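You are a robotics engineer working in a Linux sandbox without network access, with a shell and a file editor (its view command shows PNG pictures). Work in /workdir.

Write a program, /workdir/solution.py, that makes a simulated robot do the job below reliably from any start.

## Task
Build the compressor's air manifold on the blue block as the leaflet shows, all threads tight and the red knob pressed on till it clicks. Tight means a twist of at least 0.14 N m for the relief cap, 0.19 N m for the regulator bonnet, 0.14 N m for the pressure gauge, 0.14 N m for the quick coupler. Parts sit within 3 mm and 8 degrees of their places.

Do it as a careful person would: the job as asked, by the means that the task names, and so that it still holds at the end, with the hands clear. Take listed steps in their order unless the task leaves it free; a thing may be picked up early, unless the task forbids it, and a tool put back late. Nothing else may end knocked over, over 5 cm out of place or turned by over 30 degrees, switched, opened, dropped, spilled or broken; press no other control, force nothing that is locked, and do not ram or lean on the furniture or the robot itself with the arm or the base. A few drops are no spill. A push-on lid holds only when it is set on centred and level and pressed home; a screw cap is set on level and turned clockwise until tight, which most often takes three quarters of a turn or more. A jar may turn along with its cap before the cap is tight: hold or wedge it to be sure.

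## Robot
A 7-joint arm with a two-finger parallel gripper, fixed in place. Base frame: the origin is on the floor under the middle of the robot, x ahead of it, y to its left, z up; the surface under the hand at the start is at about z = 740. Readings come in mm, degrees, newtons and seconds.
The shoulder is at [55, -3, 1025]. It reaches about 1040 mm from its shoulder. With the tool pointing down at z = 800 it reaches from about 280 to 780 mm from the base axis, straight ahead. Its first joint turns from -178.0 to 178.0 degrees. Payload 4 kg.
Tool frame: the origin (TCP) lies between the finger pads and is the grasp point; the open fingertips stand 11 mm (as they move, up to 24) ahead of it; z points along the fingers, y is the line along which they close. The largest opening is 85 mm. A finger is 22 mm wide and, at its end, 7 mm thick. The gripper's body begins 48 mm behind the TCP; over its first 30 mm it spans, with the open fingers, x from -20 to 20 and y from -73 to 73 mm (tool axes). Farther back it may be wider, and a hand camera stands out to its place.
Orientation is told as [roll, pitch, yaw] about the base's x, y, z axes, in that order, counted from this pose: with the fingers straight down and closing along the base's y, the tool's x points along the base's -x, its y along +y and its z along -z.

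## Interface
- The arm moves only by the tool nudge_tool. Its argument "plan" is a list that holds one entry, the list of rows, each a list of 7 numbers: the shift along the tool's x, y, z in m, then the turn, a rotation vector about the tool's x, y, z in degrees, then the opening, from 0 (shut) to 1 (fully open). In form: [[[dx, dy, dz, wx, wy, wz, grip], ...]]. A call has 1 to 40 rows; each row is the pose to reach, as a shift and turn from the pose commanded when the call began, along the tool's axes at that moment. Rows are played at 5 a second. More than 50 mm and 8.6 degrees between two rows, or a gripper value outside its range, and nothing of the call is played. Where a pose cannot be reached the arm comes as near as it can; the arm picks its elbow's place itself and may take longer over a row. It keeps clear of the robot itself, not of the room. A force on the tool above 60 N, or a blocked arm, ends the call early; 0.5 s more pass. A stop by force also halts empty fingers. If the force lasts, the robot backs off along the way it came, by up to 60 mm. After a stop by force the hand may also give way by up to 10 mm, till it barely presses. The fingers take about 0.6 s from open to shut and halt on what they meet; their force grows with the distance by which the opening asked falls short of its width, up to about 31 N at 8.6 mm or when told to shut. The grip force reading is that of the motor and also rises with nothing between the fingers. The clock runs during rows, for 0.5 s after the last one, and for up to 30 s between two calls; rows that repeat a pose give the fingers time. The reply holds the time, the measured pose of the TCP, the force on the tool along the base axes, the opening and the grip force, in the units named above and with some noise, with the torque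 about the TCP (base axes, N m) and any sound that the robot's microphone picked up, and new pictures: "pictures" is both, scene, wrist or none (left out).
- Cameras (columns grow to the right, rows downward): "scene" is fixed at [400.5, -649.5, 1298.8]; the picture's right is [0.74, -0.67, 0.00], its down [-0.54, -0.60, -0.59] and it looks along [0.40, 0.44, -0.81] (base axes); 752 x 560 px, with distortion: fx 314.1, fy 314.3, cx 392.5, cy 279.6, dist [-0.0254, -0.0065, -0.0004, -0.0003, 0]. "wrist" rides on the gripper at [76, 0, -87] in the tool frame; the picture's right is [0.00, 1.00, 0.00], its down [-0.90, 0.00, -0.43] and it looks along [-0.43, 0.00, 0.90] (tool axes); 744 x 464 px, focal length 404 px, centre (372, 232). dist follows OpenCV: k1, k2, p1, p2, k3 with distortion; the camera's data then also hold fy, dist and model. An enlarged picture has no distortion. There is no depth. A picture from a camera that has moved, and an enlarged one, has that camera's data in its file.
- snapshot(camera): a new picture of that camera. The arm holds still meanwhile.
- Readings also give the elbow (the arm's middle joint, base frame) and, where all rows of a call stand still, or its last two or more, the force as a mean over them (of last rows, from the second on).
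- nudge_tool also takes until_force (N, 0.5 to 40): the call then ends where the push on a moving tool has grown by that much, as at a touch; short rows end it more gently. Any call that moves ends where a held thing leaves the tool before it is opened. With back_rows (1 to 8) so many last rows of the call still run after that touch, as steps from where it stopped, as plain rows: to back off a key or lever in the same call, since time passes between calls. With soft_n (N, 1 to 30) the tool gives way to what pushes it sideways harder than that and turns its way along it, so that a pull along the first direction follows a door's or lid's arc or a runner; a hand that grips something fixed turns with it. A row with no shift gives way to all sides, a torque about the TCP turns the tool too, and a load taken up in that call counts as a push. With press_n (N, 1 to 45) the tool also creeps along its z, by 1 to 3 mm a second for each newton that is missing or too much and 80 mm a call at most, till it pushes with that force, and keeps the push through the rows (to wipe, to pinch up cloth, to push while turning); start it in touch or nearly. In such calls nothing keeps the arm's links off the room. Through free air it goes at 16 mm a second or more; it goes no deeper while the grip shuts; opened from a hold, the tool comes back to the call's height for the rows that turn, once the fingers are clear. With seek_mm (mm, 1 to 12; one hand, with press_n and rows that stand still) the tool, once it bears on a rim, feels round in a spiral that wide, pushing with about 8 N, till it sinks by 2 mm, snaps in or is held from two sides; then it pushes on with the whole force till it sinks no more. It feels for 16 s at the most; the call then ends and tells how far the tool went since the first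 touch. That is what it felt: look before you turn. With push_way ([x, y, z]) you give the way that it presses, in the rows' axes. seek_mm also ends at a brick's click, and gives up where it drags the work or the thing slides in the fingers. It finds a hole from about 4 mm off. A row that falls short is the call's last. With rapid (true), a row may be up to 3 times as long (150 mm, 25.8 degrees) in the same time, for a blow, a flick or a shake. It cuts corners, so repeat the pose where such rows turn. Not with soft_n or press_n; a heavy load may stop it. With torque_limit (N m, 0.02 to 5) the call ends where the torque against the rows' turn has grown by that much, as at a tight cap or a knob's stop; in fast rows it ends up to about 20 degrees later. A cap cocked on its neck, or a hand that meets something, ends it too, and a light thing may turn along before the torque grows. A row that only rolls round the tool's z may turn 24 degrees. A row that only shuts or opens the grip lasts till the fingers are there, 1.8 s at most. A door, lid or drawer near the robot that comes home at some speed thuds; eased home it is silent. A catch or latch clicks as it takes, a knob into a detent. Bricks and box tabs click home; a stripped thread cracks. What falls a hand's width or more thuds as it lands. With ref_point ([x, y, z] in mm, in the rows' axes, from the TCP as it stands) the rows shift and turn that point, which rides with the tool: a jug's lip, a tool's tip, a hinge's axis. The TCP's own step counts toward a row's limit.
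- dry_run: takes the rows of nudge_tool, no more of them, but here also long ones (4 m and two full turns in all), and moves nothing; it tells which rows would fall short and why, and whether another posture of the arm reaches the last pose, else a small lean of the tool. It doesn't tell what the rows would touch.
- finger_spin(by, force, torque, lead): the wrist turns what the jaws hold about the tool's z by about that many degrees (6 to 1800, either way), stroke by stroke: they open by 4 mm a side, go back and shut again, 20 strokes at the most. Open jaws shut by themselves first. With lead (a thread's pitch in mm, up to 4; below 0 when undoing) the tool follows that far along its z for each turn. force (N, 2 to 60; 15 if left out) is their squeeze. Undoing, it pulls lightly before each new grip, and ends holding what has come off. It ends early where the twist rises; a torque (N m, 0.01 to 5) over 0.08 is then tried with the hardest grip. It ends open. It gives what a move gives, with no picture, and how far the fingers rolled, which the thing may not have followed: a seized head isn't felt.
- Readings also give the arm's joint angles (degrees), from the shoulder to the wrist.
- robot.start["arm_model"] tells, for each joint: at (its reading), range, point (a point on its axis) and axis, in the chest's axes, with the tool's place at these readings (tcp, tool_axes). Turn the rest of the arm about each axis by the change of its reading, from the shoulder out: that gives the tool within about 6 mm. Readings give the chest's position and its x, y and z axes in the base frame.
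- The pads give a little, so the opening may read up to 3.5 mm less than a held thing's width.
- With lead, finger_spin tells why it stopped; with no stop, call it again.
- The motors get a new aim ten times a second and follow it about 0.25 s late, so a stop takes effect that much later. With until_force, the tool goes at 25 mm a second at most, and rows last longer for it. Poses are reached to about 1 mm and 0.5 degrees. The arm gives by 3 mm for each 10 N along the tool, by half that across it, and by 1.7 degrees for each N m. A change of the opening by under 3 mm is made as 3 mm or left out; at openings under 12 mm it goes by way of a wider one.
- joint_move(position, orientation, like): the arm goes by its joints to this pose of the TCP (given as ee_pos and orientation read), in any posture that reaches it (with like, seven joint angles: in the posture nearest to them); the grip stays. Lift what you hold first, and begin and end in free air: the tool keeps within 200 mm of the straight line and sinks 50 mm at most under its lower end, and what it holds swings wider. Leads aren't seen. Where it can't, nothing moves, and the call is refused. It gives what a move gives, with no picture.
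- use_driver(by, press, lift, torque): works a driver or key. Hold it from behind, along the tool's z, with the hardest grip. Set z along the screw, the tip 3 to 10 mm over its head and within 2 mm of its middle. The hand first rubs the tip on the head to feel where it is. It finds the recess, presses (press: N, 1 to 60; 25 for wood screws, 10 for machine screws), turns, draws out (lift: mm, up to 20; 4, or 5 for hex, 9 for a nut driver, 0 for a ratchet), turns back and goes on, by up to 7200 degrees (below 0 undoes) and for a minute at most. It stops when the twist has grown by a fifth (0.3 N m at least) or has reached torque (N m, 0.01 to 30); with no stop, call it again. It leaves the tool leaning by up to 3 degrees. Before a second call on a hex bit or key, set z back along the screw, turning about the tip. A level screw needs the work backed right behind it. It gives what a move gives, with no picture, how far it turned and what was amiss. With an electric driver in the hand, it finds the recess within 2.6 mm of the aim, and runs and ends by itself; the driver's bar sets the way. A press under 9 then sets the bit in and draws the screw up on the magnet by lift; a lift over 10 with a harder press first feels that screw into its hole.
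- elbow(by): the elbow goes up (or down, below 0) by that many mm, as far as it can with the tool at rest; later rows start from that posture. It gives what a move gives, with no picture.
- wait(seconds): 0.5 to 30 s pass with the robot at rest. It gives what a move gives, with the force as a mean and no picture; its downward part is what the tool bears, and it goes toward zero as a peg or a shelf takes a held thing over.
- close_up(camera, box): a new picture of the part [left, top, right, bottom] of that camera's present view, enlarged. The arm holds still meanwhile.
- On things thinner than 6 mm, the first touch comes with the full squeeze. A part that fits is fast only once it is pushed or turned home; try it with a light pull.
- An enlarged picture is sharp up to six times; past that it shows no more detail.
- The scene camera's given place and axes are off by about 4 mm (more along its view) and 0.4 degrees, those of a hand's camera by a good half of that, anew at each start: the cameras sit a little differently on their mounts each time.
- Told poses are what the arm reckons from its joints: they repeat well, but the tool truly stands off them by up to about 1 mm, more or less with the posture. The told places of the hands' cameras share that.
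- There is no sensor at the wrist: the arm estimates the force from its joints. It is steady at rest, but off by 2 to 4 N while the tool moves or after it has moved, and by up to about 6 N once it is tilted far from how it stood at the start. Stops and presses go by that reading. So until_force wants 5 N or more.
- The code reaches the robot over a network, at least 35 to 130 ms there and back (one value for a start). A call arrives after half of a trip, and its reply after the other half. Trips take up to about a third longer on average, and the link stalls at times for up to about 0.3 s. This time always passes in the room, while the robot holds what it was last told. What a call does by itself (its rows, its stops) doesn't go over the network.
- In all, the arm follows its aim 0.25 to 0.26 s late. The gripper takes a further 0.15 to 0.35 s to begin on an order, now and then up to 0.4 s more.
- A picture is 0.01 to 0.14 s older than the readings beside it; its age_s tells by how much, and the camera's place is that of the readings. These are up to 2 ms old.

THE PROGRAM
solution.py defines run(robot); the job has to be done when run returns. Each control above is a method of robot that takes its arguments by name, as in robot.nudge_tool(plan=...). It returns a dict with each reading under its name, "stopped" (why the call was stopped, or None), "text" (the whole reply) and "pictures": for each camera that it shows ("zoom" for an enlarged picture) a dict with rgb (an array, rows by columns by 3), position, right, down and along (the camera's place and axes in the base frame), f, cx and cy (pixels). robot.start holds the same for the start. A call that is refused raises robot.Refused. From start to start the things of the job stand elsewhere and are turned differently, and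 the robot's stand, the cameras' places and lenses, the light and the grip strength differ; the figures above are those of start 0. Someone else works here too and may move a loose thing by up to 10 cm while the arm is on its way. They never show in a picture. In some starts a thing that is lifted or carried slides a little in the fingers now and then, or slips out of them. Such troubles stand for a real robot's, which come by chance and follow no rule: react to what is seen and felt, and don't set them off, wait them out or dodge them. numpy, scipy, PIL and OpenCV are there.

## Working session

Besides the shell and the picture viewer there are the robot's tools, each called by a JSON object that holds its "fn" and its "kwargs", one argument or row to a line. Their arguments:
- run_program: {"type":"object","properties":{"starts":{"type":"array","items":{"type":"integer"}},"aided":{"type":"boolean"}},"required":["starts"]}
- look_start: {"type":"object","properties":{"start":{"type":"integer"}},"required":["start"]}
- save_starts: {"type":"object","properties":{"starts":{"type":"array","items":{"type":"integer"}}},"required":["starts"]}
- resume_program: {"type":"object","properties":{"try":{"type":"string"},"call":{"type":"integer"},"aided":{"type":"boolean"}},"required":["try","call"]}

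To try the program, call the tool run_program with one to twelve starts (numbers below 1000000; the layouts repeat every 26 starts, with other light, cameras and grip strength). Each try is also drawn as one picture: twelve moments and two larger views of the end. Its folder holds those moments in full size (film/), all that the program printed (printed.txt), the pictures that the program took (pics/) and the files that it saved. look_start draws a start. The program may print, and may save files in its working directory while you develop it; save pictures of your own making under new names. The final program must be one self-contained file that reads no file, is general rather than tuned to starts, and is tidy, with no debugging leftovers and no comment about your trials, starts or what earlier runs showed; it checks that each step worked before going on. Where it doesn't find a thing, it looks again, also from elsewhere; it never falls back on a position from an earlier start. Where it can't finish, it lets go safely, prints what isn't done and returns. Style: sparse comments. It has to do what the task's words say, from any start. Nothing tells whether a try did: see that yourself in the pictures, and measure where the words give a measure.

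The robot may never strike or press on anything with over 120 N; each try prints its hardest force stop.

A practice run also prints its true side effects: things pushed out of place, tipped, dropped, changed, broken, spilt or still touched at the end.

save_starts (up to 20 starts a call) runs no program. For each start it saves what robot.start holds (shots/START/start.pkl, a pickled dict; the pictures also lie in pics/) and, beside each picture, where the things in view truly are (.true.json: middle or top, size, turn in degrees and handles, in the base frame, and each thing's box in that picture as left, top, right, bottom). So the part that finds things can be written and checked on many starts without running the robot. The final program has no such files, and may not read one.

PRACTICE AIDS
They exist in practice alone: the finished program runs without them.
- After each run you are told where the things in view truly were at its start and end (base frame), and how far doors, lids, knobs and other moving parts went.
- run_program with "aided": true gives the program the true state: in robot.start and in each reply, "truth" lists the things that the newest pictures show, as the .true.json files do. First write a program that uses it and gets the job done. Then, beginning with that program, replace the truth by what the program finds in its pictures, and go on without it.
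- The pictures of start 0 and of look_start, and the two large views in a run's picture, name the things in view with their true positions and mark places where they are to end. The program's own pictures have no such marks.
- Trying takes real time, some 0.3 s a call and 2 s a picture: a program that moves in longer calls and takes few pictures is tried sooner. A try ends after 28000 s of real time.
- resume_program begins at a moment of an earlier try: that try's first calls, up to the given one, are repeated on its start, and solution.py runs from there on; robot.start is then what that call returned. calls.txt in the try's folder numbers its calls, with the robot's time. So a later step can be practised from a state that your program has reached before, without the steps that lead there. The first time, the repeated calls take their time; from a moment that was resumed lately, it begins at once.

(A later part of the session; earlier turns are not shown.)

```bash
cd /workdir && cat src/40_plan.py src/50_looking.py
```

```text
# ---------------------------------------------------------------- planning grasps

HOVER = 35.0


def clearance(bench, at, frame, gap, skip=(), held=None):
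    """The least room to spare between the hand, with what it holds, and the bench; a list of poses gives a list."""
    points, need = hand_cloud(round(gap))
    points = np.asarray(at)[..., None, :] + points @ np.swapaxes(frame, -1, -2)
    spare = (np.minimum(bench.room(points, skip, 40.0), points[..., 2] - bench.table) - need).min(-1)
    if held is not None:
        points = np.asarray(at)[..., None, :] + np.vstack(held.clouds()) @ np.swapaxes(frame, -1, -2)
        spare = np.minimum(spare, np.minimum(bench.room(points, skip), points[..., 2] - bench.table).min(-1))
    return spare


class Grasp:
    """A pose of the tool at a part, the part's width there and how far the fingers open round it."""

    def __init__(self, part, at, frame, width, opening):
        self.at, self.frame, self.width, self.opening = at, frame, width, opening
        self.held = part.seen_from(at, frame)
        tips = at + fingertip_cloud(opening) @ frame.T
        self.hover = max(HOVER, np.vstack(part.clouds())[:, 2].max() + 6 - tips[:, 2].min())

    def follow(self, part):
        """The tool's pose for the part in a slightly different place."""
        before = self.held.carried_to(self.at, self.frame)
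        frame = turn_onto(before.axis, part.axis) @ self.frame
        return part.middle - frame @ self.held.middle, frame

    def poses_for(self, target):
        """Poses of the tool, all round the vertical, that put the part's middle and tilt at the target's."""
        level = Y if abs(self.held.axis[1]) < 0.7 else X
        own = frame_along(self.held.axis, level)
        across = heading(np.arange(0, 360, 15.0))
        if 30 < target.tilt < 150:
            across = unit(np.cross(Z, target.axis)) * [[1], [-1]]
        frames = np.array([frame_along(target.axis, way) @ own.T for way in across])
        return target.middle - frames @ self.held.middle, frames


def turn_onto(a, b):
    return rotation(unit(np.cross(a, b)) * angle_between(a, b))


def grip_point(part):
    return part.at(part.kind.tips) + Z * tip_ahead(part.kind.width)


def top_grasps(part):
    """Poses straight along an upright part's axis."""
    frames = np.array([tool_frame(yaw) for yaw in range(0, 360, 10)])
    return [(np.tile(grip_point(part), (len(frames), 1)), frames, part.kind.width, np.zeros(len(frames)))]


def side_grasps(part, tilt, shortest=17.5):
    """Poses with the pads on one step of the part, from which the part can be turned to the given tilt."""
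    kind, choices = part.kind, []
    slants = np.arange(-180, 180, 7.5 if tilt < 45 else 15)
    slants = slants[abs(abs(slants) - tilt) < 63]
    spins = np.arange(0, 360, 15.0) if abs(part.axis[2]) > 0.8 else np.add.outer((90, 270), (0, -10, 10, -20, 20, -32, 32)).ravel()
    for step, (low, high, radius) in enumerate(zip(kind.bottoms, kind.tops, kind.radii)):
        if step != kind.hold and high - low < shortest:
            continue
        places = lattice(span(low + 4, high - 1, 2.5 if kind.length < 30 else 6), (0, -3.5, 3.5, -7, 7), (2.5, 4.5, 7, 11))
        slant, spin, index = lattice(slants, spins, range(len(places))).T
        closing = heading(spin) @ frame_along(part.axis, Z).T
        angle = np.radians(slant)[:, None]
        along = np.sin(angle) * np.cross(closing, part.axis) - np.cos(angle) * part.axis
        down = along[:, 2] < -0.45
        (height, aside, depth), slant, closing, along = places[index[down].astype(int)].T, slant[down], closing[down], along[down]
        frames = np.stack([np.cross(closing, along), closing, along], -1)
        tip = tip_ahead(2 * radius)
        ats = part.at(height[:, None]) - aside[:, None] * frames[..., 0] - (tip - depth)[:, None] * along
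        line = np.arange(low + 0.5, high)
        touch = (part.at(line[:, None]) - ats[:, None]) @ frames
        on_pad = (abs(touch[..., 0]) < 10) & (abs(touch[..., 2] - tip + 18) < 17)
        length = on_pad.sum(1)
        overhang = abs((on_pad * line).sum(1) / np.maximum(length, 1) - kind.length / 2)
        inset = np.minimum(11 - abs(touch[..., 0]), tip - touch[..., 2]).max(1)
        cost = over(min(14, high - low), length) / 4 + 10 * (length < 5) + overhang / 25 + abs(aside) / 7
        cost += over(min(8, 0.6 * radius), inset) / 1.5
        cost += ((abs(slant) - tilt) / 50) ** 2 + 3 * abs(closing[:, 2]) + (step != kind.hold) / 4
        if tilt < 45:
            lowest = (ats + tip * along - part.foot) @ part.axis - 11 * abs(frames[..., 0] @ part.axis)
            cost += over(1.5, lowest) / 2 + 10 * (lowest < -1.7)
        choices.append((ats, frames, 2 * radius, cost))
    return choices


def end_grasps(part):
    """Poses with a pad on each end face of a lying part."""
    side, lean, aside, depth = lattice((-1, 1), span(-48, 48, 12), (0, -3, 3, -6, 6), (1, 3, 5, 8, 12)).T
    closing = side[:, None] * part.axis
    along = heading(lean + 180) @ frame_along(part.axis, Z).T
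    frames = np.stack([np.cross(closing, along), closing, along], -1)
    width = part.kind.length
    ats = part.middle - aside[:, None] * frames[..., 0] - (tip_ahead(width) - depth)[:, None] * along
    return [(ats, frames, width, 4 + abs(aside) / 3 + over(8, depth) / 3)] if 60 < part.tilt < 120 else []


def pinches(part):
    """Poses with the pads on the part's outermost points along any level line, which is enough to drag it."""
    points, choices = np.vstack(part.clouds()), []
    lean, aside, depth = lattice(span(-30, 30, 15), span(-9, 9, 1.5), (2, 5)).T
    for closing in heading(np.arange(0, 360, 7.5)):
        reach = points @ closing
        ends = np.array([points[reach < reach.min() + 0.3].mean(0), points[reach > reach.max() - 0.3].mean(0)])
        width, skew = np.ptp(reach), angle_between(ends[1] - ends[0], closing)
        if width < 80 and skew < 30:
            along = heading(lean + 180) @ frame_along(closing, Z).T
            frames = np.stack([np.cross(closing, along), np.tile(closing, (len(along), 1)), along], -1)
            ats = ends.mean(0) - aside[:, None] * frames[..., 0] - (tip_ahead(width) - depth)[:, None] * along
            touch = (ends - ats[:, None]) @ frames
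            inset = np.minimum(11 - abs(touch[..., 0]), tip_ahead(width) - touch[..., 2]).min(1)
            choices.append((ats, frames, width, skew / 12 + over(5, inset) / 2 + 10 * (inset < 1)))
    return choices


def drag_way(part, grasp, bench):
    """The shift along the table that takes the gripped part farthest from all else, if any gains room."""
    outline, ways = np.vstack(part.clouds()), heading(np.arange(0, 360, 15.0)) * 40
    paths = ways[:, None] * span(0, 1, 0.15)[:, None]
    room = bench.room(outline + paths[:, :, None], [part], 60.0).min(-1)
    for index in np.argsort(-room[:, -1]):
        if (room[index, -1] > room[index, 0] + 6 and room[index].min() > room[index, 0] - 0.3
                and clearance(bench, grasp.at + paths[index], grasp.frame, grasp.width, [part]).min() > 0
                and way_clear(bench, grasp.at + ways[index], grasp.frame, grasp, [part])):
            return ways[index]


def grasps(part, choices, bench, arm):
    """Yields those of the poses that the hand can take, the best first."""
    skip, ranked = [part], []
    for ats, frames, width, cost in choices:
        cost = cost + np.maximum(arm.strain(ats, frames), arm.strain(ats + Z * 55, frames)) + (angle_between(frames[..., 2], -Z) / 55) ** 2
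        cost += angle_between(frames[..., 0] * [1, 1, 0], arm.frame[:, 0] * [1, 1, 0]) / 600
        for failed in arm.failed:
            cost += 2 * (norm(ats - failed.at) < 8) * (abs(frames[..., 1] @ failed.frame[:, 1]) > 0.97)
        keep = np.argsort(cost)[:min(5000, (cost < 10).sum())]
        for opening in {min(85.0, max(15.0, width + extra)) for extra in (12, 7, 4)} if len(keep) else ():
            tips = np.vstack([fingertip_cloud(opening), fingertip_cloud(width)[::2]])
            points = ats[keep, None] + tips @ np.swapaxes(frames[keep], 1, 2)
            room, height = bench.room(points, skip, 10.0).min(1), points[..., 2].min(1) - bench.table
            total = cost[keep] + 8 / np.maximum(room, 0.5) + 2.5 / np.maximum(height, 0.5) + 6 / (opening - width)
            ranked += [(total[k], ats[keep[k]], frames[keep[k]], width, opening) for k in np.nonzero((room > 0.8) & (height > 1.2))[0]]
    for cost, *pose in sorted(ranked, key=lambda entry: entry[0])[:500]:
        grasp = Grasp(part, *pose)
        if fits_round(grasp) and way_clear(bench, grasp.at, grasp.frame, grasp, skip):
            grasp.cost = cost
            yield grasp


def fits_round(grasp):
    """Whether only the pads meet the part, on the way down to it and when they shut."""
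    points = hand_cloud(round(grasp.width + 1.5))[0]
    near = points[points[:, 2] > -75]
    if grasp.held.distance(near).min() < 0.2:
        return False
    points = hand_cloud(round(grasp.opening))[0]
    near = points[points[:, 2] > -75] + span(0, HOVER, 7)[:, None, None] * grasp.frame[2]
    return grasp.held.distance(near).min() > min(2.5, 0.4 * (grasp.opening - grasp.width))


def way_clear(bench, at, frame, grasp, skip):
    """Whether the hand has room at the pose, shut and open, and straight above it."""
    if clearance(bench, at, frame, grasp.opening, skip) < 0 or clearance(bench, at, frame, grasp.width, skip) < 0:
        return False
    return clearance(bench, at + np.array([8, 18, HOVER, 50, 70])[:, None] * Z, frame, grasp.opening, skip).min() > 0


def placing(grasp, target, bench, arm, skip):
    """The easiest frame of the tool that puts the held part on the target."""
    ats, frames = grasp.poses_for(target)
    cost = arm.strain(ats, frames) + arm.strain(ats + Z * HOVER, frames) + 10 * (frames[:, 2, 2] > -0.4)
    cost += angle_between(frames[..., 1] * [1, 1, 0], grasp.frame[:, 1] * [1, 1, 0]) / 600
    for index in np.argsort(cost):
        if cost[index] < 10 and way_clear(bench, ats[index], frames[index], grasp, skip):
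            return frames[index]


def route(bench, arm, at, frame, held=None):
    """The lowest path up, across and down to the pose that stays clear of everything."""
    home = bench.block.place([0, 120, 0])
    detours = [], [(home, tool_frame(yaw_of(home - arm.shoulder) + 180))]
    best, best_spare = None, -np.inf
    for detour, rise in product(detours, (0, 25, 50, 90, 140, 200, 280)):
        level = max(arm.aim[2], at[2], bench.table + 40 + rise)
        stops = [(spot * [1, 1, 0] + Z * level, turned) for spot, turned in [(arm.aim, arm.aim_frame), *detour, (at, frame)]]
        across, roll = [], arm.joints[6]
        for start, end in zip(stops, stops[1:]):
            across += arm.swing(start, end, roll)
            roll = arm.posture(*end)[3]
        ats, frames = (np.array(column) for column in zip(stops[0], *across))
        ats[:, 2] = np.minimum(ats[:, 2], np.maximum(arm.ceiling(ats, frames), min(arm.aim[2], at[2])))
        stretch, _, bend, _ = arm.posture(ats, frames)
        path = list(zip(ats, frames))
        beyond = over(stretch, max(728, stretch[0])) + over(min(255, stretch[0]), stretch)
        beyond += over(bend, max(114, bend[0])) + over(min(18, bend[0], bend[-1]), bend) / 20
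        ats = np.vstack([ats, (ats[1:] + ats[:-1]) / 2])
        spare = clearance(bench, ats, np.vstack([frames, frames[1:]]), max(arm.gap, arm.opening), held=held)
        moved = np.minimum(norm(ats - arm.aim), norm(ats - at))
        spare = (spare - np.minimum(14, 0.3 * moved)).min() - 10 * beyond.max()
        if spare > best_spare:
            rising = path[:1] * 2 if path[0][0][2] > arm.aim[2] + 1 else []
            drop = path[-1][0][2] - at[2]
            sinking = [(at + Z * z, frame) for z in span(drop, 0, 40)] if drop > 1 else []
            best, best_spare = rising + path[1:] + sinking + [(at, frame)], spare
        if spare > 0:
            break
    if best_spare < -20:
        raise Trouble('no clear way for the arm')
    return best


# ---------------------------------------------------------------- looking

class Watcher:
    """Moves the hand camera about and keeps the picture of the bench up to date."""

    def __init__(self, robot):
        self.robot, self.arm = robot, Arm(robot)
        self.bench, self.held = None, None
        self.mistakes, self.last_seen = [], {}
        self.dice = np.random.default_rng(0)

    def go(self, at, frame):
        arm = self.arm
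        for last_try in (False, False, True):
            if arm.flipped or last_try:
                self.unwind(self.bench.block.place([0, 170, 230]))
            arm.sync()
            if arm.follow(route(self.bench, arm, at, frame, self.held)):
                raise Trouble('the arm was stopped on its way')
            if arm.off(at, frame) < 4 and (last_try or not arm.flipped):
                return
            self.lift_elbow(0)
        raise Trouble('a pose is out of reach')

    def unwind(self, at):
        """Goes up and across to this place, high over the table, and takes the arm's usual posture there."""
        arm = self.arm
        arm.sync()
        arm.follow([(arm.aim * [1, 1, 0] + Z * at[2], arm.aim_frame), (at, arm.aim_frame)])
        bearing = float(yaw_of(at - arm.shoulder))
        orientation = Rotation.from_matrix(tool_frame(bearing + 180) @ TOOL_DOWN).as_euler('xyz', degrees=True)
        try:
            arm.read(self.robot.joint_move(position=at.tolist(), orientation=orientation.tolist(), like=[bearing, 20, 0, 90, 0, 70, 0]))
        except self.robot.Refused:
            self.lift_elbow(0)
        self.note('unwind', joints=arm.joints.round(), at=arm.at - at)

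    def fly(self, at, frame):
        """Goes straight to a pose high over the table."""
        arm = self.arm
        arm.sync()
        poses = arm.swing((arm.aim, arm.aim_frame), (at, frame), arm.joints[6])
        arm.follow(poses + poses[-1:])

    def lift_elbow(self, beyond=25):
        if abs(self.arm.joints[2]) > beyond:
            self.arm.read(self.robot.elbow(by=150))

    def locate_block(self):
        """A first guess of the block from the scene camera, or else from the hand's."""
        arm = self.arm
        views, bearings = [View(self.robot.start['pictures']['scene'])], list(range(-90, 91, 30))
        arm.look()
        arm.move(arm.aim * [1, 1, 0] + Z * 1060)
        if abs(wrap(arm.joints[0] - yaw_of(arm.at))) > 90 or arm.flipped:
            self.unwind(arm.aim)
        self.lift_elbow(10)
        while True:
            for view in views:
                block = spot_block(view)
                if block is not None:
                    return fit_block(block, [view], np.zeros(6), (10, 6, 4, 3), slack=(30, 30, 0.01, 10))[0]
            if not bearings:
                raise Trouble('the block is nowhere to be seen')
            bearing = bearings.pop(0)
            self.fly(heading(bearing) * 500 + Z * 1100, tool_frame(bearing + 180, 25))
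            views = [View(self.robot.snapshot(camera='scene')['pictures']['scene']), arm.look()]

    def stations(self, block):
        """Spots on the table to look at, along the block's near side and back along its far side."""
        side = 1 if (self.arm.at - block.centre) @ block.axes[:, 0] > 0 else -1
        return [block.place([x * side * np.sign(y), y, -BLOCK_HEIGHT]) for y in (100, -130) for x in (300, 100, -100, -300)]

    def survey(self):
        """Finds the block, the hand camera's error and all that stands round the block."""
        arm, block = self.arm, self.locate_block()
        views, close = [], []
        for spot, pitch in zip(self.stations(block), np.repeat((25, 31), 4)):
            self.fly(*camera_pose(spot, 390, tool_frame(block.yaw + 90, pitch)))
            views.append(arm.look())
        block = search_block(block, views)
        side = np.sign((arm.at - block.centre) @ block.axes[:, 0])
        for x, yaw, pitch in ((70, 170, 10), (-70, 90, -5), (-70, 0, 25), (70, 10, -10)):
            target = block.place(X * x * side)
            self.fly(*camera_pose(target, 270, tool_frame(block.yaw + yaw, pitch)))
            close.append(arm.look(target, 75))
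        block, mount, agree = fit_block(block, views + close, np.zeros(6), (5, 4, 3, 2, 1.5, 1, 0.7, 0.5), mount_slack=(2.5, 0.3))
        self.note('block', agree=agree)
        if agree < 0.3:
            raise Trouble('the block does not look as it should')
        arm.mount, self.bench = mount, Bench(block, views)
        add_parts(KINDS, self.spots(), self.bench, views)
        self.bench.map_others(self.bench.things())

    def spots(self):
        return self.bench.block.place(lattice(span(-450, 450, 3), span(-320, 300, 3), (0,)))

    def viewpoint(self, part, avoid=None, distances=(270, 320)):
        """A pose from which the hand camera sees all of the part from close by, not from near avoid."""
        arm, bench = self.arm, self.bench
        options = [camera_pose(part.middle, distance, tool_frame(yaw, pitch))
                   for yaw in range(0, 360, 20) for pitch in (0, 12, 25, 37, 48) for distance in distances]
        ats, frames = (np.array(column) for column in zip(*options))
        eyes = ats + frames @ CAMERA_AT
        cost = arm.strain(ats, frames) + norm(eyes - part.middle) / 150 + abs(angle_between(eyes - part.middle, Z) - 22) / 25
        cost += angle_between(frames[..., 0] * [1, 1, 0], arm.frame[:, 0] * [1, 1, 0]) / 150
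        if avoid is not None:
            cost += over(35, angle_between(eyes - part.middle, avoid - part.middle)) / 8
        outline = np.vstack(part.clouds(-1.0))
        for index in np.argsort(cost)[:40]:
            cost[index] += 6 * bench.hidden(eyes[index], outline, [part]).mean() - 100
        for index in np.argsort(cost):
            if clearance(bench, ats[index], frames[index], 85) > 12:
                return ats[index], frames[index]
        raise Trouble(f'there is no place to look at the {part.kind.name} from')

    def look_from(self, pose):
        self.lift_elbow()
        self.go(*pose)
        if self.arm.opening < 85:
            self.arm.grip(85)

    def missing(self):
        kinds = list(KINDS)
        for part in self.bench.loose + self.bench.fitted:
            kinds.remove(part.kind)
        return kinds

    def lose(self, part):
        self.last_seen[part.kind] = part.middle
        self.bench.loose = [other for other in self.bench.loose if other is not part]

    def take_stock(self, views, sure=None):
        """Strikes off the parts that are no longer in their places and looks for all that are missing."""
        bench = self.bench
        for part in bench.loose:
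            outline = np.vstack(part.clouds(-1.0))
            clear = [view for view in views if view.lookup(view.project(outline))[2].mean() > 0.9
                     and bench.hidden(view.at, outline, [part]).mean() < 0.3]
            if clear and part is not sure:
                share = judge(part, NO_SHIFT, clear, [bench.unexplained(view, [part]) for view in clear])[0][0]
                if share < 0.15 and refine(part, bench, clear, part)[1] < 0.35:
                    self.lose(part)
        if self.missing():
            spots = self.spots()
            spots = spots[np.any([view.lookup(view.project(spots))[2] for view in views], 0)]
            add_parts(self.missing(), spots, bench, views, self.mistakes)

    def search(self, kind):
        """Looks round the place where the part was last seen, then over the whole bench, each time from elsewhere."""
        bench = self.bench
        rounds = [[self.last_seen[kind]] * 2] * (kind in self.last_seen) + [self.stations(bench.block)]
        for spots in rounds:
            views = []
            for spot in spots:
                target = Part.standing(kind, (spot + self.dice.uniform(-50, 50, 3)) * [1, 1, 0] + Z * bench.table)
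                self.look_from(self.viewpoint(target, views[-1].at if views else None, (340, 380)))
                views.append(self.arm.look())
            self.take_stock(views)
            if any(part.kind is kind for part in bench.loose):
                return
        self.mistakes.clear()

    def inspect(self, part):
        """Looks at the part from close by, from a second side if in doubt; gives it as found, if it is there."""
        arm, bench = self.arm, self.bench
        views, found = [], part
        for enough in (1.5, 0.8):
            self.look_from(self.viewpoint(part, views[0].at if views else None))
            views.append(arm.look(found.middle, part.reach + 24))
            found, score, agree = recognise(part, bench, views)
            if score > enough or score < 0.5:
                break
        self.lose(part)
        if score > 0.8 and agree > 0.45:
            bench.loose.append(found)
            if bench.to_others(found.core).min() < 2:
                bench.map_others([found])
        else:
            self.mistakes.append((part, 35 if score > 0.8 else 8))
            found = None
        self.take_stock([arm.look()], found)
        return found

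    def next_of(self, kind):
        """The loose part of this kind that is nearest to standing in the open."""
        return min((part for part in self.bench.loose if part.kind is kind), default=None,
                   key=lambda part: 2 * part.tilt + norm(part.middle - self.bench.block.place(Y * 150)))

    def find(self, kind):
        """A loose part of this kind, freshly seen from close by."""
        for _ in range(6):
            part = self.next_of(kind)
            found = self.search(kind) if part is None else self.inspect(part)
            if found is not None:
                return found
        raise Trouble(f'the {kind.name} is nowhere to be seen')
```

```bash
cd /workdir && cat src/60_handling.py && cat dev/trace.py dev/lib.py dev/rep.sh dev/ed.py
```

```text
# ---------------------------------------------------------------- handling parts

class Handler(Watcher):
    """Takes parts up, turns them over and sets them down."""

    def __init__(self, robot):
        super().__init__(robot)
        self.grasp = None

    def stages(self, part):
        """Free spots on the table between the robot and the block, the best first."""
        bench = self.bench
        local = lattice(span(-210, 210, 30), (130, 150, 170), (-BLOCK_HEIGHT,))
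        spots = bench.block.place(local)
        room = np.full(len(spots), 150.0)
        for other in bench.loose:
            if other is not part:
                room = np.minimum(room, norm((spots - other.middle) * [1, 1, 0]) - other.reach)
        return spots[np.argsort(abs(local[:, 0]) / 5 + abs(local[:, 1] - 150) / 2 - room)[:3]]

    def plan(self, part, choices, targets, most=np.inf):
        """The best grasp, target and frame of the tool at the target."""
        for count, grasp in enumerate(grasps(part, choices, self.bench, self.arm)):
            if count > 40 or grasp.cost > most:
                return None
            for target in targets:
                frame = placing(grasp, target, self.bench, self.arm, [part])
                if frame is not None:
                    return grasp, target, frame

    def plan_staging(self, part, choosy=True):
        """A move that stands the part up in the open or, if that is awkward or cannot be done, lays it down there."""
        kind, spots = part.kind, self.stages(part)
        tilt = kind.tilts[0]
        standing = [Part.standing(kind, spot + Z * drop) for drop in (0, 1.5, 3) for spot in spots[:2]]
        lying = [Part.resting(kind, spot, lying_axis(tilt, self.bench.block.yaw + yaw)) for spot in spots[:2] for yaw in (0, 180)]
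        plan = self.plan(part, top_grasps(part), standing[:2]) if part.tilt < 10 else None
        return (plan or self.plan(part, side_grasps(part, 0), standing, 6.5 if choosy else np.inf)
                or self.plan(part, side_grasps(part, tilt), lying) or self.plan(part, end_grasps(part), lying)
                or self.plan(part, side_grasps(part, tilt, shortest=7), lying))

    def grip(self, part, grasp):
        """Goes down round the part and shuts the fingers; gives the part as it was last seen."""
        arm, bench, name = self.arm, self.bench, part.kind.name
        self.go(grasp.at + Z * grasp.hover, grasp.frame)
        arm.settle(grasp.at + Z * grasp.hover, grasp.frame)
        view = arm.look(part.middle, part.reach + 10)
        seen, agree = refine(part, bench, [view], part, (2, 1.5, 1, 0.7, 0.5))
        share = judge(seen, NO_SHIFT, [view], [bench.unexplained(view, [part])])[0][0]
        self.note('hover', share=share, agree=agree, part=part, seen=seen, view=view)
        if agree < 0.35 or agree + share < 0.5 or norm(seen.middle - part.middle) > 4:
            raise Trouble(f'the {name} is not where it was')
        at, frame = grasp.follow(seen)
        arm.play([(at + Z * grasp.hover, frame)] * 3, [grasp.opening] * 3)
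        if arm.move(at + Z * 4, frame, step=6, until_force=8):
            arm.failed.append(grasp)
            raise Trouble(f'the fingers met something at the {name}')
        arm.settle(at + Z * 4, frame)
        arm.move(at, frame, step=2, rest=1, until_force=8)
        arm.grip(0)
        return seen

    def pick(self, part, grasp):
        """Takes the part and lifts it a little."""
        arm, seen = self.arm, self.grip(part, grasp)
        if abs(arm.gap - grasp.width + 0.5) > 3:
            arm.failed.append(grasp)
            raise Trouble(f'the grip on the {part.kind.name} is wrong')
        held = seen.seen_from(arm.at, arm.frame)
        axis = held.axis * [1, 0, 1] if abs(held.axis[1]) < 0.7 else Y * held.axis[1]
        self.held, self.grasp = Part(part.kind, held.middle * [1, 0, 1], axis), grasp
        self.lose(part)
        arm.move(arm.aim + Z * 20, step=7, rest=1)
        self.check_hold()

    def note(self, *a, **k):
        pass

    def carried(self):
        return self.held.carried_to(self.arm.at, self.arm.frame)

    def holding(self):
        return self.held is not None and self.arm.gap > 3.5

    def check_hold(self):
        if not self.holding():
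            raise Trouble(f'the {self.held.kind.name} slipped out')

    def look_at_held(self):
        """Corrects the held part's place in the hand, where it may have slid down or tipped."""
        arm, part = self.arm, self.carried()
        self.check_hold()
        view = arm.look(part.middle, part.reach + 15)
        colours = [view.colours(self.bench.shade)]
        across = np.cross(arm.frame[:, 1], -Z)
        axes = frame_along(np.cross(across, arm.frame[:, 1]), across)
        pads = arm.at + arm.frame[:, 2] * (tip_ahead(arm.gap) - 5)

        aside = 0.1 + 2 * norm(arm.frame[:2, 2])

        def best(tips, tipping):
            fits = []
            for slid, tip in lattice((0, 3, 6, 10), tips):
                seen, agree = fit_part(part.moved(axes[:, 2] * slid, axes[:, 1] * tip, pads), [view], (3, 2, 1.5, 1, 0.7, 0.5),
                                       (aside, 0.7, 2, 0.2, tipping, 0.2), axes, pivot=pads)
                fits.append((seen, agree + judge(seen, NO_SHIFT, [view], colours)[0][0] - norm(seen.middle - part.middle) / 50))
            return max(fits, key=lambda fit: fit[1])

        (seen, score), (tipped, tipped_score) = best((0,), 0.05), best((0, -10, 10), 4)
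        shift = (seen.middle - part.middle) @ axes
        seen = part.moved(axes @ (shift - np.clip(shift, -1.2, 1.2) * [1, 0, 1]))
        if angle_between(tipped.axis, part.axis) > 4 and tipped_score > score + 0.3:
            seen = tipped
        self.note('held', view=view, part=part, seen=seen, shift=shift, tipped=tipped, scores=(score, tipped_score))
        self.held = seen.seen_from(arm.at, arm.frame)

    def pose_for(self, target, frame):
        """The tool's pose, as near this frame as may be, that puts the held part on the target."""
        frame = turn_onto(frame @ self.held.axis, target.axis) @ frame
        return target.middle - frame @ self.held.middle, frame

    def release(self, opening, rise=HOVER):
        arm = self.arm
        self.held = None
        arm.grip(opening)
        arm.move(arm.aim + Z * rise, step=9, rest=1)

    def set_down(self, target, frame):
        arm = self.arm
        at, frame = self.pose_for(target, frame)
        self.go(at + Z * 18, frame)
        self.look_at_held()
        at, frame = self.pose_for(target, frame)
        arm.settle(at + Z * 15, frame)
        arm.move(at + Z * 4, step=3, until_force=8) or arm.move(at - Z * 1.5, step=0.8, rest=1, until_force=5)
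        self.check_hold()
        self.bench.loose.append(Part.resting(target.kind, target.middle * [1, 1, 0] + Z * self.bench.table, target.axis))
        self.release(self.grasp.opening, self.grasp.hover)

    def carry(self, part, choosy=True):
        """Brings the part nearer to standing in the open; whether there was a way to."""
        plan = self.plan_staging(part, choosy)
        if plan:
            self.pick(part, plan[0])
            self.set_down(*plan[1:])
        return bool(plan)

    def drag(self, part):
        """Slides the part away from what hems it in; whether there was a way to."""
        arm = self.arm
        for grasp in islice(grasps(part, pinches(part), self.bench, arm), 30):
            way = drag_way(part, grasp, self.bench)
            if way is not None:
                self.grip(part, grasp)
                start = arm.at
                arm.move(arm.aim + way + Z, step=3, rest=1, until_force=10)
                self.note('drag', way=way, width=grasp.width, gap=arm.gap, went=arm.at - start)
                self.lose(part)
                self.bench.loose.append(part.moved((arm.at - start) * [1, 1, 0]))
                self.release(grasp.opening, grasp.hover)
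                return True
        return False

    def in_the_way(self, part):
        """The loose parts round this one, the nearest first, and whether it could be taken without them."""
        bench = self.bench
        loose, near = bench.loose, [other for other in bench.loose if other is not part and norm(other.middle - part.middle) < 130]
        bench.loose = [other for other in loose if other not in near]
        to_blame = bool(near and self.plan_staging(part))
        bench.loose = loose
        return sorted(near, key=lambda other: other.distance(part.core).min()), to_blame

    def stage(self, part, choosy=True):
        """Carries the part into the open; if it is hemmed in, takes a neighbour away or drags it free."""
        if self.carry(part, choosy):
            return
        neighbours, to_blame = self.in_the_way(part)
        if not to_blame and self.drag(part):
            return
        for other in neighbours:
            other = other in self.bench.loose and self.inspect(other)
            if other and (self.carry(other) or self.drag(other)):
                return
        if not (part in self.bench.loose and self.drag(part)):
            raise Trouble(f'there is no way to take the {part.kind.name}')

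    def free_hand(self):
        """After a trouble: sets down what the hand still holds and lifts the hand clear."""
        arm = self.arm
        if self.holding():
            part = self.carried()
            axis = Z if part.tilt < 45 else lying_axis(part.kind.tilts[0], yaw_of(part.axis))
            try:
                arm.move(arm.at + Z * 20, step=7)
                return self.set_down(Part.resting(part.kind, self.stages(None)[0], axis), arm.frame)
            except Trouble:
                if self.holding():
                    arm.move(arm.aim * [1, 1, 0] + Z * self.bench.table, step=2, until_force=6)
        if self.held is not None:
            self.last_seen[self.held.kind] = self.carried().middle
        self.release(max(arm.opening, min(85.0, arm.gap + 8)))


import pickle, time, traceback
_T=dict(f=None,n=0,robot=None,truth={},call=0)
def log(*a):
    if _T['f'] is None: _T['f']=open('log.txt','w')
    with np.printoptions(precision=2,suppress=True,linewidth=200):
        print('%6.1f #%d'%(_T.get('t',0),_T['call']),*[round(float(x),2) if isinstance(x,(float,np.floating)) else x for x in a],file=_T['f'],flush=True)
def pack(v,**k):
    return dict(png=cv2.imencode('.jpg',v.rgb,[1,95,cv2.IMWRITE_JPEG_SAMPLING_FACTOR,cv2.IMWRITE_JPEG_SAMPLING_FACTOR_444])[1].tobytes(),position=v.told_at,right=v.told_axes[:,0],down=v.told_axes[:,1],along=v.told_axes[:,2],f=v.f,cx=v.cx,cy=v.cy,gap=getattr(v,'gap',None),**k)
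def pp(p): return None if p is None else (p.kind.name,p.middle,p.axis)
def state(w,field=False):
    a,b=w.arm,w.bench
    d=dict(at=a.at,frame=a.frame,aim=a.aim,aim_frame=a.aim_frame,gap=a.gap,opening=a.opening,mount=a.mount,joints=a.joints,shoulder=a.shoulder,lens=a.lens,held=pp(w.held))
    if b: d.update(block=(b.block.centre,b.block.yaw),shade=b.shade,loose=[pp(p) for p in b.loose],fitted=[pp(p) for p in b.fitted],leaflet=None if b.leaflet is None else b.leaflet.corners)
    if b and field: d.update(field=None if b.field is None else b.field.astype(np.float16))
    return d
def keep(tag,w,field=False,**k):
    with open('keep.pkl','ab') as f: pickle.dump(dict(tag=tag,t=_T.get('t',0),call=_T['call'],state=state(w,field),truth=_T['truth'],**k),f)
class Spy:
    def __init__(self,robot): self._r=robot; self.start=robot.start; self.Refused=robot.Refused; self.calls=0
    def __getattr__(self,n):
        f=getattr(self._r,n)
        def g(**k):
            r=f(**k); self.calls+=1; _T['t']=r.get('t',_T.get('t',0)); _T['call']=self.calls; _T['reply']=r
            if r.get('truth') is not None: _T['truth']=r['truth']
            lines=[l for l in r['text'].split('\n') if any(w in l for w in ('sound','short','heard','click','thud'))]
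            st=r.get('stopped') or ''
            if lines or (st and 'as much as was asked' not in st and 'torque grew' not in st): log('   !',n,st[:110],' / '.join(lines)[:160])
            return r
        return g
def true_of(part):
    c=[t for t in _T['truth'] if t['name']==part.kind.name]
    if not c: return ''
    t=min(c,key=lambda t:norm(t['centre']-part.middle))
    return 'tb %s tilt %s/%.0f'%((np.array(t['centre'])-part.middle).round(1),t['tilt'],part.tilt)
_vinit=View.__init__
def vinit(self,picture,mount=np.zeros(6),gap=None): _vinit(self,picture,mount,gap); self.gap=gap
View.__init__=vinit
def wrap_method(cls,name,after):
    f=getattr(cls,name)
    def g(self,*a,**k):
        r=f(self,*a,**k); after(self,r,*a,**k); return r
    setattr(cls,name,g)
def _inspect(self,r,part):
    log('inspect',part.kind.name,*(('LOST',) if r is None else (true_of(r),'moved',(r.middle-part.middle).round(1))))
wrap_method(Watcher,'inspect',_inspect)
wrap_method(Watcher,'search',lambda self,r,kind:log('SEARCH',kind.name,[k.name for k in self.missing()]))
_recognise=recognise
def recognise(part,bench,views):
    r=_recognise(part,bench,views); log('  recognise',part.kind.name,r[1],r[2]); keep('recognise',_T['w'],views=[pack(v) for v in views],part=pp(part),found=pp(r[0])); return r
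_stock=Watcher.take_stock
def stock(self,views,sure=None):
    before=list(self.bench.loose); _stock(self,views,sure)
    gone=[p for p in before if not any(p is q for q in self.bench.loose)]; new=[p for p in self.bench.loose if not any(p is q for q in before)]
    if gone or new or self.missing():
        log('  STOCK gone',[p.kind.name for p in gone],'new',[(p.kind.name,true_of(p)) for p in new],'missing',[k.name for k in self.missing()]); keep('stock',self,views=[pack(v) for v in views],before=[pp(p) for p in before])
Watcher.take_stock=stock
def _pick(self,r,part,g):
    log('pick',part.kind.name,'cost',g.cost,'lean',round(angle_between(g.frame[:,2],-Z)),'slant',round(angle_between(g.held.axis,-Z)),'w',g.width,'gap',self.arm.gap,'grip',_T['reply']['grasp_force'],'J',self.arm.joints.round())
wrap_method(Handler,'pick',_pick)
_map=Bench.map_others
def map_others(self,things):
    _map(self,things)
    if len(things)>1: keep('survey',_T['w'],True,views=[pack(v) for v in self.views])
    else: log('REMAP',things[0].kind.name)
Bench.map_others=map_others
wrap_method(Watcher,'survey',lambda self,r:log('survey',self.bench.block.centre,self.bench.block.yaw,self.arm.mount,len(self.bench.loose),'leaflet',self.bench.leaflet is not None))
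def note(self,tag,**k):
    arm=self.arm
    if tag=='hover':
        log('  hover share',k['share'],'agree',k['agree'],k['seen'].middle-k['part'].middle,true_of(k['seen'])); keep(tag,self,view=pack(k['view']),part=pp(k['part']),seen=pp(k['seen']))
    elif tag=='held':
        p=k['part']; log('  held','SLID' if norm(k['seen'].middle-p.middle)>1.5 or angle_between(k['seen'].axis,p.axis)>1 else '',k['shift'],'tip',angle_between(k['tipped'].axis,p.axis),np.array(k['scores']),true_of(p),'gap',arm.gap)
        keep(tag,self,view=pack(k['view']),part=pp(p),steady=pp(k['seen']))
    elif tag=='step': log('=====',k['step'].kind.name)
    elif tag=='sight':
        log('  sight',k['block'].centre-self.bench.block.centre,k['agree']); keep(tag,self,view=pack(k['view']),block=k['block'].centre)
    elif tag=='insert':
        log('insert',k['step'].kind.name,'shift',k['shift'][:2],'off',arm.at-k['at'],'foot',self.carried().foot[2]-k['step'].block.centre[2]-k['step'].seat,arm.force); keep(tag,self,at=k['at'])
    elif tag=='stroke': log('  stroke',round(k['step'].turned),arm.at-arm.aim,arm.twist,'STOP' if k['stopped'] else '')
    elif tag=='twist': log('  twist',k['twist'])
    elif tag=='press': log('press',arm.at-k['top'],arm.force,arm.clicked)
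    elif tag=='on_port':
        s=k['step']; log('on_port',s.kind.name,np.array([(f.foot[2]-s.block.centre[2]-s.home,a,c) for (f,a),c in zip(k['fits'],k['scores'])]).ravel(),[(t['foot_top_z'],t['tilt']) for t in _T['truth'] if t['name']==s.kind.name and norm((t['centre']-s.block.port(s.port))[:2])<20])
        keep(tag,self,view=pack(k['view']),step=(s.kind.name,s.port,s.home),block=s.block.centre)
    elif tag=='trouble': log('TROUBLE',k['trouble']); keep(tag,self)
    else: log(tag,k)
Handler.note=note
_finit=Fitter.__init__
def finit(self,robot): _finit(self,robot); _T['w']=self
Fitter.__init__=finit
_run=run
def run(robot):
    t0=time.process_time()
    try: _run(Spy(robot))
    except Exception: log('CRASH',traceback.format_exc()[-700:]); keep('crash',_T['w']); print('CRASH')
    log('end cpu',time.process_time()-t0)
import glob,sys
sys.path.insert(0,'/workdir/dev')
for _f in sorted(glob.glob('/workdir/src/[0-9]*.py')): exec(compile(open(_f).read(),_f,'exec'))
from data import *
BY={k.name:k for k in KINDS}
def mkview(d,mount): return View(pic(d),mount,d.get('gap'))
def overlay(v,parts,crop=None,col=(0,255,255),size=None,extra=None):
    im=v.rgb.copy()
    for p in parts:
        for u in v.project(p.edges(v.at)[0]): cv2.circle(im,tuple(int(round(x*8)) for x in u),8,col,-1,cv2.LINE_AA,3)
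    if extra is not None:
        for u in v.project(extra): cv2.circle(im,tuple(int(round(x*8)) for x in u),8,(255,0,255),-1,cv2.LINE_AA,3)
    if crop:
        c=v.project(parts[0].middle); h=crop*v.scale(parts[0].middle); size=size or 300
        k=size/2/h
        im=cv2.warpAffine(im,np.array([[k,0,size/2-k*c[0]],[0,k,size/2-k*c[1]]]),(size,size),flags=cv2.INTER_AREA)
    return im
PAL=np.array([(40,90,40),(255,200,0),(255,0,0),(0,0,0),(255,255,255),(150,150,170),(150,90,40),(0,80,255),(90,0,110)],np.uint8)
def kept(run):
    out=[]
    with open(f'/workdir/runs/{run}/keep.pkl','rb') as f:
        while True:
            try: out.append(pickle.load(f))
            except EOFError: return out
def P_(t): return Part(BY[t[0]],t[1],t[2])
def restore(run,k):
    """Fitter with the state of a kept entry (no robot)."""
    S=k['state']; F=[x for x in kept(run) if x['tag']=='survey'][0]['state']
    w=Fitter.__new__(Fitter); a=w.arm=Arm.__new__(Arm)
    for n in ('at','frame','aim','aim_frame','gap','opening','mount','joints','shoulder','lens'): setattr(a,n,S[n])
    b=w.bench=Bench.__new__(Bench); b.shade=S['shade']; b.set_block(Block(*S['block']))
    b.loose=[P_(p) for p in S['loose']]; b.fitted=[P_(p) for p in S['fitted']]; b.leaflet=None if S['leaflet'] is None else Solid(S['leaflet'])
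    b.field=None if F['field'] is None else F['field'].astype(float)
    w.held=S['held'] and P_(S['held']); w.mistakes=[]; w.last_seen={}; a.failed=[]; w.dice=np.random.default_rng(0)
    return w
#!/bin/bash
# short report of a run: troubles, slides, searches
for d in runs/$1_start*; do echo "-- $d $(grep -m1 'pick ' $d/log.txt | grep -o 'grip [0-9.]*') picks $(grep -c ' pick ' $d/log.txt) $(tail -1 $d/log.txt | cut -c1-40)"
grep -E "TROUBLE|SLID|CRASH|SEARCH|LOST|hemmed|   ! |insert.*shift \[ ?-?(0\. +-?)?[12]" $d/log.txt | grep -v "heard: snap$" | cut -c1-${2:-170} | head -${3:-14}; done
def edit(p, *pairs):
    p='/workdir/'+p; s=open(p).read()
    for a,b in pairs:
        assert s.count(a)==1,(p,a,s.count(a))
        s=s.replace(a,b)
    open(p,'w').write(s)
```

```bash
cd /workdir && cat src/90_job.py && cat dev/v_kept.py dev/v_one.py dev/t_agree.py
```

```text
# ---------------------------------------------------------------- the job

class Step:
    """A part and its port. Heights are of the part's foot over the block: mouth where it may first touch,
    seat where the hand lowers it to, home where it ends. tight is the twist that a thread needs."""

    def __init__(self, kind, port, mouth, seat, home, turns=0, tight=0.0):
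        self.kind, self.port, self.mouth, self.seat, self.home = kind, port, mouth, seat, home
        self.turns, self.tight = turns, tight
        self.part, self.block, self.turned, self.done = None, None, 0.0, False

    def standing(self, block, height):
        return Part.standing(self.kind, block.port(self.port) + Z * height)

    def seated(self, part, in_hand=False):
        """Whether the part is low enough; one that drops home by its weight has to be there once it is let go."""
        height = self.home if self.kind is PIN and not in_hand else self.seat
        return part is not None and part.foot[2] - self.block.centre[2] < height + (2.7 if self.turns else 3.5)

    def height(self):
        """Where the foot is after the turns so far."""
        return np.interp(self.turned, (0, 360 * self.turns), (self.seat, self.home))


def leaflet_steps():
    return [Step(POPPET, 'relief', 14, 6, 6),
            Step(SMALL_SPRING, 'relief', 32, 23.9, 23.9),
            Step(CAP, 'relief', 48, 9.2, 3.2, turns=4, tight=0.14),
            Step(PIN, 'regulator', 5, -4, -12),
            Step(PISTON, 'regulator', 19, 6.1, 6.1),
            Step(LARGE_SPRING, 'regulator', 38, 28.9, 28.9),
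            Step(BONNET, 'regulator', 61, 9.3, 3.3, turns=3, tight=0.19),
            Step(KNOB, 'regulator', 78.3, 68.5, 66.2),
            Step(GAUGE, 'gauge', 0, -5.1, -9.1, turns=4, tight=0.14),
            Step(COUPLER, 'inner', 0, -4.1, -8.1, turns=4, tight=0.14),
            Step(COUPLER, 'outer', 0, -4.1, -8.1, turns=4, tight=0.14)]


class Fitter(Handler):
    def __init__(self, robot):
        super().__init__(robot)
        self.steps = leaflet_steps()

    def stack(self, step):
        """The steps whose parts stand on this step's port, from the bottom up."""
        return [other for other in self.steps if other.port == step.port and other.part is not None]

    def window(self, step):
        """The widest range of the tool's yaw, up to 240 degrees, in which the hand has room on the port."""
        arm, bench = self.arm, self.bench
        at = grip_point(step.standing(bench.block, step.home if step.turns else step.seat))
        yaws = yaw_of(at - arm.shoulder) + 180 + span(-150, 150, 10)
        ats, frames = np.tile(at, (len(yaws), 1)), np.array([tool_frame(yaw) for yaw in yaws])
        skip = [other.part for other in self.stack(step)] + bench.fittings
        room = np.minimum(*(clearance(bench, ats, frames, step.kind.width + extra, skip) for extra in (0, 8)))
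        for least in (1.0, -1.5):
            runs, count = ndimage.label(room > least)
            free = yaws[runs == np.bincount(runs)[1:].argmax() + 1] if count else []
            if len(free) > (3 if step.turns else 0):
                return max(free[0], free.mean() - 120), min(free[-1], free.mean() + 120)
        raise Trouble(f'there is no room to fit the {step.kind.name}')

    def working_frame(self, step):
        low, high = self.window(step)
        middle = (low + high) / 2
        near = np.clip(middle + wrap(split_lean(self.arm.frame)[1] - middle), max(low, middle - 70), min(high, middle + 70))
        return tool_frame(high if step.turns else near)

    def sight_block(self, step):
        """The block as seen from where the hand is now, which takes out the arm's errors in this posture."""
        arm, bench = self.arm, self.bench
        view = arm.look(bench.block.port(step.port), 70)
        hiders = bench.fitted + bench.loose + ([self.carried()] if self.held is not None else [])
        block, _, agree = fit_block(bench.block, [view], arm.mount, (2, 1.5, 1, 0.7, 0.5), (1, 1, 0.01, 0.01),
                                    hidden=lambda eye, points: np.any([part.hides(eye, points, -0.7) for part in hiders], 0))
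        self.note('sight', view=view, block=block, agree=agree)
        step.block = block if agree > 0.3 else bench.block

    def clear_round(self, step):
        """Moves away the parts that the hand could no longer take once this step's part stands on its port."""
        bench, kind = self.bench, step.kind
        post = Part.standing(Kind('post', list(zip(kind.tops + 5, kind.radii + 4, kind.colours))), bench.block.port(step.port) + Z * step.home)
        for _ in range(8):
            bench.fitted.append(post)
            near = [part for part in bench.loose if norm((part.middle - post.middle)[:2]) < 130]
            own = self.next_of(kind)
            hemmed = next((part for part in near if part is not own and not self.plan_staging(part)), None)
            bench.fitted.pop()
            if hemmed is None:
                return
            self.note('hemmed', name=hemmed.kind.name)
            hemmed = self.inspect(hemmed)
            if hemmed is not None:
                self.stage(hemmed)

    def fetch(self, step):
        """Takes the step's part from above, once it stands upright with room round it."""
        for count in range(6):
            part = self.find(step.kind)
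            grasp = next(grasps(part, top_grasps(part), self.bench, self.arm), None) if part.tilt < 10 else None
            if grasp:
                return self.pick(part, grasp)
            self.stage(part, choosy=count == 0)
        raise Trouble(f'the {step.kind.name} will not stand upright')

    def lower(self, at):
        """Goes down to this place, or as far as a firm push takes the held part."""
        arm = self.arm
        for _ in range(6):
            if not arm.move(arm.aim * [1, 1, 0] + Z * at[2], step=1.5, rest=1, until_force=6):
                return
            self.check_hold()
            touch = arm.at[2]
            arm.move(arm.aim - Z * 7, step=1.5, rest=2)
            sunk = touch - arm.at[2]
            arm.move(arm.aim * [1, 1, 0] + Z * (arm.at[2] - 0.5), rest=1)
            if sunk < 2 or arm.at[2] < at[2] + 0.5:
                return

    def insert(self, step):
        """Lowers the held part onto its seat, trying round the port if it lands on the rim."""
        arm, frame = self.arm, self.working_frame(step)
        at, frame = self.pose_for(step.standing(self.bench.block, step.mouth + 18), frame)
        self.go(at, frame)
        arm.settle(at, frame)
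        self.sight_block(step)
        height, skip = step.mouth, [other.part for other in self.stack(step)]
        for shift in [np.zeros(3)] + [heading(yaw) * radius for radius in (1.1, 2.1) for yaw in (0, 180, 90, 270)]:
            self.look_at_held()
            at, frame = self.pose_for(step.standing(step.block, step.seat), frame)
            if angle_between(frame[:, 2], -Z) > 12:
                break
            above = at + shift + Z * (height - step.seat + 4)
            arm.move(above, frame, step=3, until_force=8)
            arm.settle(above, frame)
            self.lower(at - Z * np.clip(clearance(self.bench, at, frame, step.kind.width + 8, skip), 0, 7))
            self.check_hold()
            self.note('insert', step=step, at=at, shift=shift)
            if step.seated(self.carried(), in_hand=True):
                step.part, self.held = step.standing(self.bench.block, step.home), None
                return self.bench.fitted.append(step.part)
            height = self.carried().foot[2] - step.block.centre[2]
            arm.move(arm.aim + Z * 5, step=2.5, rest=1)
        raise Trouble(f'the {step.kind.name} will not go in')

    def take_hold(self, step):
        """Grips a part that already stands on its thread."""
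        arm, frame = self.arm, self.working_frame(step)
        rise = Z * (step.kind.length - step.kind.tips + 15)
        self.go(grip_point(step.standing(self.bench.block, step.seat)) + rise, frame)
        self.sight_block(step)
        at = grip_point(step.standing(step.block, step.height()))
        arm.grip(step.kind.width + 8)
        arm.settle(at + rise, frame)
        if arm.move(at, step=4, rest=1, until_force=8):
            raise Trouble(f'the fingers met something at the {step.kind.name}')
        arm.grip(0)

    def regrip(self, step, yaw, back):
        """Opens, goes back to the yaw at the height that the thread has come to, and grips again; gives the idle twist."""
        arm, opening = self.arm, step.kind.width + 8
        at = grip_point(step.standing(step.block, step.height()))
        arm.play([(arm.aim * [1, 1, 0] + Z * arm.at[2], arm.aim_frame)] * 3, [arm.opening, opening, opening])
        idle = arm.twist
        poses = [(at, arm.aim_frame)] + [(at, frame) for _, frame in arm.roll(-back - 3)] + [(at, tool_frame(yaw))] * 3
        if arm.play(poses, [opening] * (len(poses) - 1) + [0]) or abs(arm.gap - step.kind.width + 0.5) > 3:
            raise Trouble(f'the grip on the {step.kind.name} is wrong')
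        return idle

    def tighten(self, step, idle):
        """Turns on by small steps; whether the twist came well over what the thread needs."""
        arm, most = self.arm, 0.0
        for _ in range(15):
            arm.play(arm.roll(2))
            most = max(most, arm.twist - idle)
            self.note('twist', twist=arm.twist - idle)
            if most > step.tight + 0.35:
                break
        return most > step.tight + 0.08

    def screw(self, step):
        """Turns the gripped part clockwise, stroke by stroke, until it is tight."""
        arm, (low, high) = self.arm, self.window(step)
        middle, full = (low + high) / 2, 360 * step.turns
        idle, stops = [], 0

        def yaw():
            return middle + wrap(split_lean(arm.aim_frame)[1] - middle)

        if angle_between(arm.frame[:, 2], -Z) > 2 or norm((arm.at - step.block.port(step.port))[:2]) > 2:
            self.regrip(step, high, high - yaw())
        for _ in range(int((full + 360) / (high - low)) + 10):
            start, pressed = yaw(), arm.aim - Z * 2
            stopped = arm.play([(pressed, arm.aim_frame)] + [(pressed, frame) for _, frame in arm.roll(start - low)], torque_limit=0.3)
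            step.turned += start - yaw()
            stops = stops + 1 if stopped and start - yaw() < 60 else int(bool(stopped))
            self.note('stroke', step=step, stopped=stopped)
            idle.append(self.regrip(step, high, high - yaw()))
            if stops >= (2 if step.turned > full - 90 else 6) or step.turned > full + 120:
                if self.tighten(step, np.median(idle)):
                    return
        raise Trouble(f'the {step.kind.name} does not get tight')

    def press(self, step):
        """Presses the knob with the shut fingertips till it clicks."""
        arm, frame = self.arm, self.working_frame(step)
        top = step.standing(step.block, step.seat).at(step.kind.length) + Z * tip_ahead(0)
        self.go(top + Z * 20, frame)
        arm.grip(0)
        for force in (30, 40):
            arm.move(top + Z * 8, step=8)
            arm.move(top - Z * 22, step=1.5, until_force=force) or arm.move(top - Z * 32, step=1.5, until_force=8)
            self.note('press', step=step, top=top)
            arm.move(top + Z * 25, step=6)
            if arm.clicked:
                return arm.grip(step.kind.width + 8)
        raise Trouble('the knob does not click')

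    def seen_on_port(self, step):
        """The part as it stands on its port, seen from here; None if it is not there."""
        part = step.standing(step.block, step.home)
        view = self.arm.look(part.middle, part.reach + 15)
        colours = [view.colours(self.bench.shade)]
        rim = step.block.centre[2] + min(step.mouth, PORTS[step.port][1]) + 0.5
        fits = [fit_part(part.moved(Z * rise), [view], (2, 1.5, 1, 0.7, 0.5), (0.5, 0.5, 3, 2, 2, 0.1),
                         hidden=lambda eye, points: points[:, 2] < rim) for rise in (0, 3, 6, 9)]
        scores = np.array([agree + judge(seen, NO_SHIFT, [view], colours)[0][0] for seen, agree in fits])
        self.note('on_port', step=step, view=view, fits=fits, scores=scores)
        return fits[np.argmax(scores - [0, 0.1, 0.25, 0.25])][0] if scores.max() > 0.75 else None

    def audit(self, step):
        """Looks at the step's port and takes up again those steps whose parts do not sit on it."""
        bench = self.bench
        for top in reversed(self.stack(step)):
            if top.done and top.turns:
                return
            eye, seen = None, None
            for _ in range(2):
                at, frame = self.viewpoint(top.part, eye, (200, 270))
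                self.look_from((at, frame))
                eye, seen = at + frame @ CAMERA_AT, self.seen_on_port(top) or seen
                if top.seated(seen):
                    return
            bench.fitted.remove(top.part)
            self.last_seen[top.kind] = top.part.middle
            top.part, top.turned, top.done = None, 0.0, False
            if seen is not None:
                return bench.loose.append(seen)

    def fit(self, step):
        if step.part is None:
            self.clear_round(step)
            self.fetch(step)
            self.arm.clicked = False
            self.insert(step)
        elif step.turns:
            self.take_hold(step)
        if step.turns:
            self.screw(step)
        self.release(step.kind.width + 8, max(HOVER, step.kind.length - step.kind.tips + 8))
        if step.kind is KNOB:
            self.press(step)
        elif not step.turns and not step.seated(self.seen_on_port(step)):
            raise Trouble(f'the {step.kind.name} does not sit on its port')
        step.done = True

    def pending(self):
        return [step for step in self.steps if not step.done]

    def build(self):
        troubles, shaken = dict.fromkeys(self.steps, 0), None
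        while self.pending():
            try:
                if shaken is not None:
                    self.free_hand()
                    self.audit(shaken)
                step, shaken = self.pending()[0], None
                self.note('step', step=step)
                self.fit(step)
            except (Trouble, self.robot.Refused) as trouble:
                self.note('trouble', trouble=trouble)
                troubles[step] += 1
                shaken = step
                if troubles[step] > 7:
                    raise

    def withdraw(self):
        arm, block = self.arm, self.bench.block
        home = block.place([0, 170, 200])
        self.go(home, tool_frame(yaw_of(home - arm.shoulder) + 180))


def run(robot):
    fitter = Fitter(robot)
    for stage in (fitter.survey, fitter.build, fitter.free_hand, fitter.withdraw):
        try:
            stage()
        except (Trouble, robot.Refused) as trouble:
            print(f'Trouble: {trouble}.')
            if fitter.bench is None:
                break
    if fitter.pending():
        print('Not done:', ', '.join(step.kind.name for step in fitter.pending()))

import sys; sys.path.insert(0,'/workdir/dev')
from lib import *
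# usage: v_kept.py kindword tags runs...
word,tags=sys.argv[1],sys.argv[2].split(',')
ims=[]
for run in sys.argv[3:]:
    for k in kept(run):
        if k['tag'] not in tags: continue
        p=k.get('seen') or k.get('found') or k.get('steady')
        if p is None or word not in p[0]: continue
        for d in k.get('views',[k.get('view')])[-1:]:
            v=mkview(d,k['state']['mount']); part=P_(p)
            a=overlay(v,[part],crop=part.reach+6,size=380)
            v.rgb=PAL[v.colours(k['state']['shade'])]
            b=overlay(v,[part],crop=part.reach+6,size=380)
            cv2.putText(a,f"{run[-2:]} {k['tag']} #{k['call']}",(4,14),0,0.5,(255,255,0),1)
            ims+= [a,b]
import os
n=int(os.environ.get('N',12)); s=int(os.environ.get('S',0))
print(len(ims)//2); sheet(ims[2*s:2*(s+n)],4,'a.png')
from lib import *
run,call=sys.argv[1],int(sys.argv[2])
K=[k for k in kept(run) if k['call']==call and k['tag']=='held'][0]
d=K['view']; import data
v=mkview(d,K['state']['mount'])
a=overlay(v,[P_(K['part'])],45,size=500); b=overlay(v,[P_(K['steady'])],45,size=500)
cv2.imwrite('../pics/a.png',np.hstack([a,b])[...,::-1])
import sys; sys.path.insert(0,'/workdir/dev')
from lib import *
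for run in sys.argv[1:]:
    K=kept(run); w=restore(run,K[0]); out=[]
    for k in K[:90]:
        if k['tag']!='recognise' or not k['found']: continue
        S=k['state']; b=w.bench; b.loose=[P_(p) for p in S['loose'] if norm(p[1]-k['part'][1])>0.01]; b.fitted=[P_(p) for p in S['fitted']]
        p=P_(k['found']); V=[mkview(d,S['mount']) for d in k['views']]
        ok=[t for t in k['truth'] if t['name']==p.kind.name and norm(np.array(t['centre'])-p.middle)<6]
        ag=refine(p,b,V,None,(1,0.7))[1]
        if not ok or ag<0.6: out.append('%s%s%d %.2f'%('' if ok else 'F:',p.kind.name.split()[1][:4],len(V),ag))
    print(run[4:],' '.join(out[:12]),flush=True)
```

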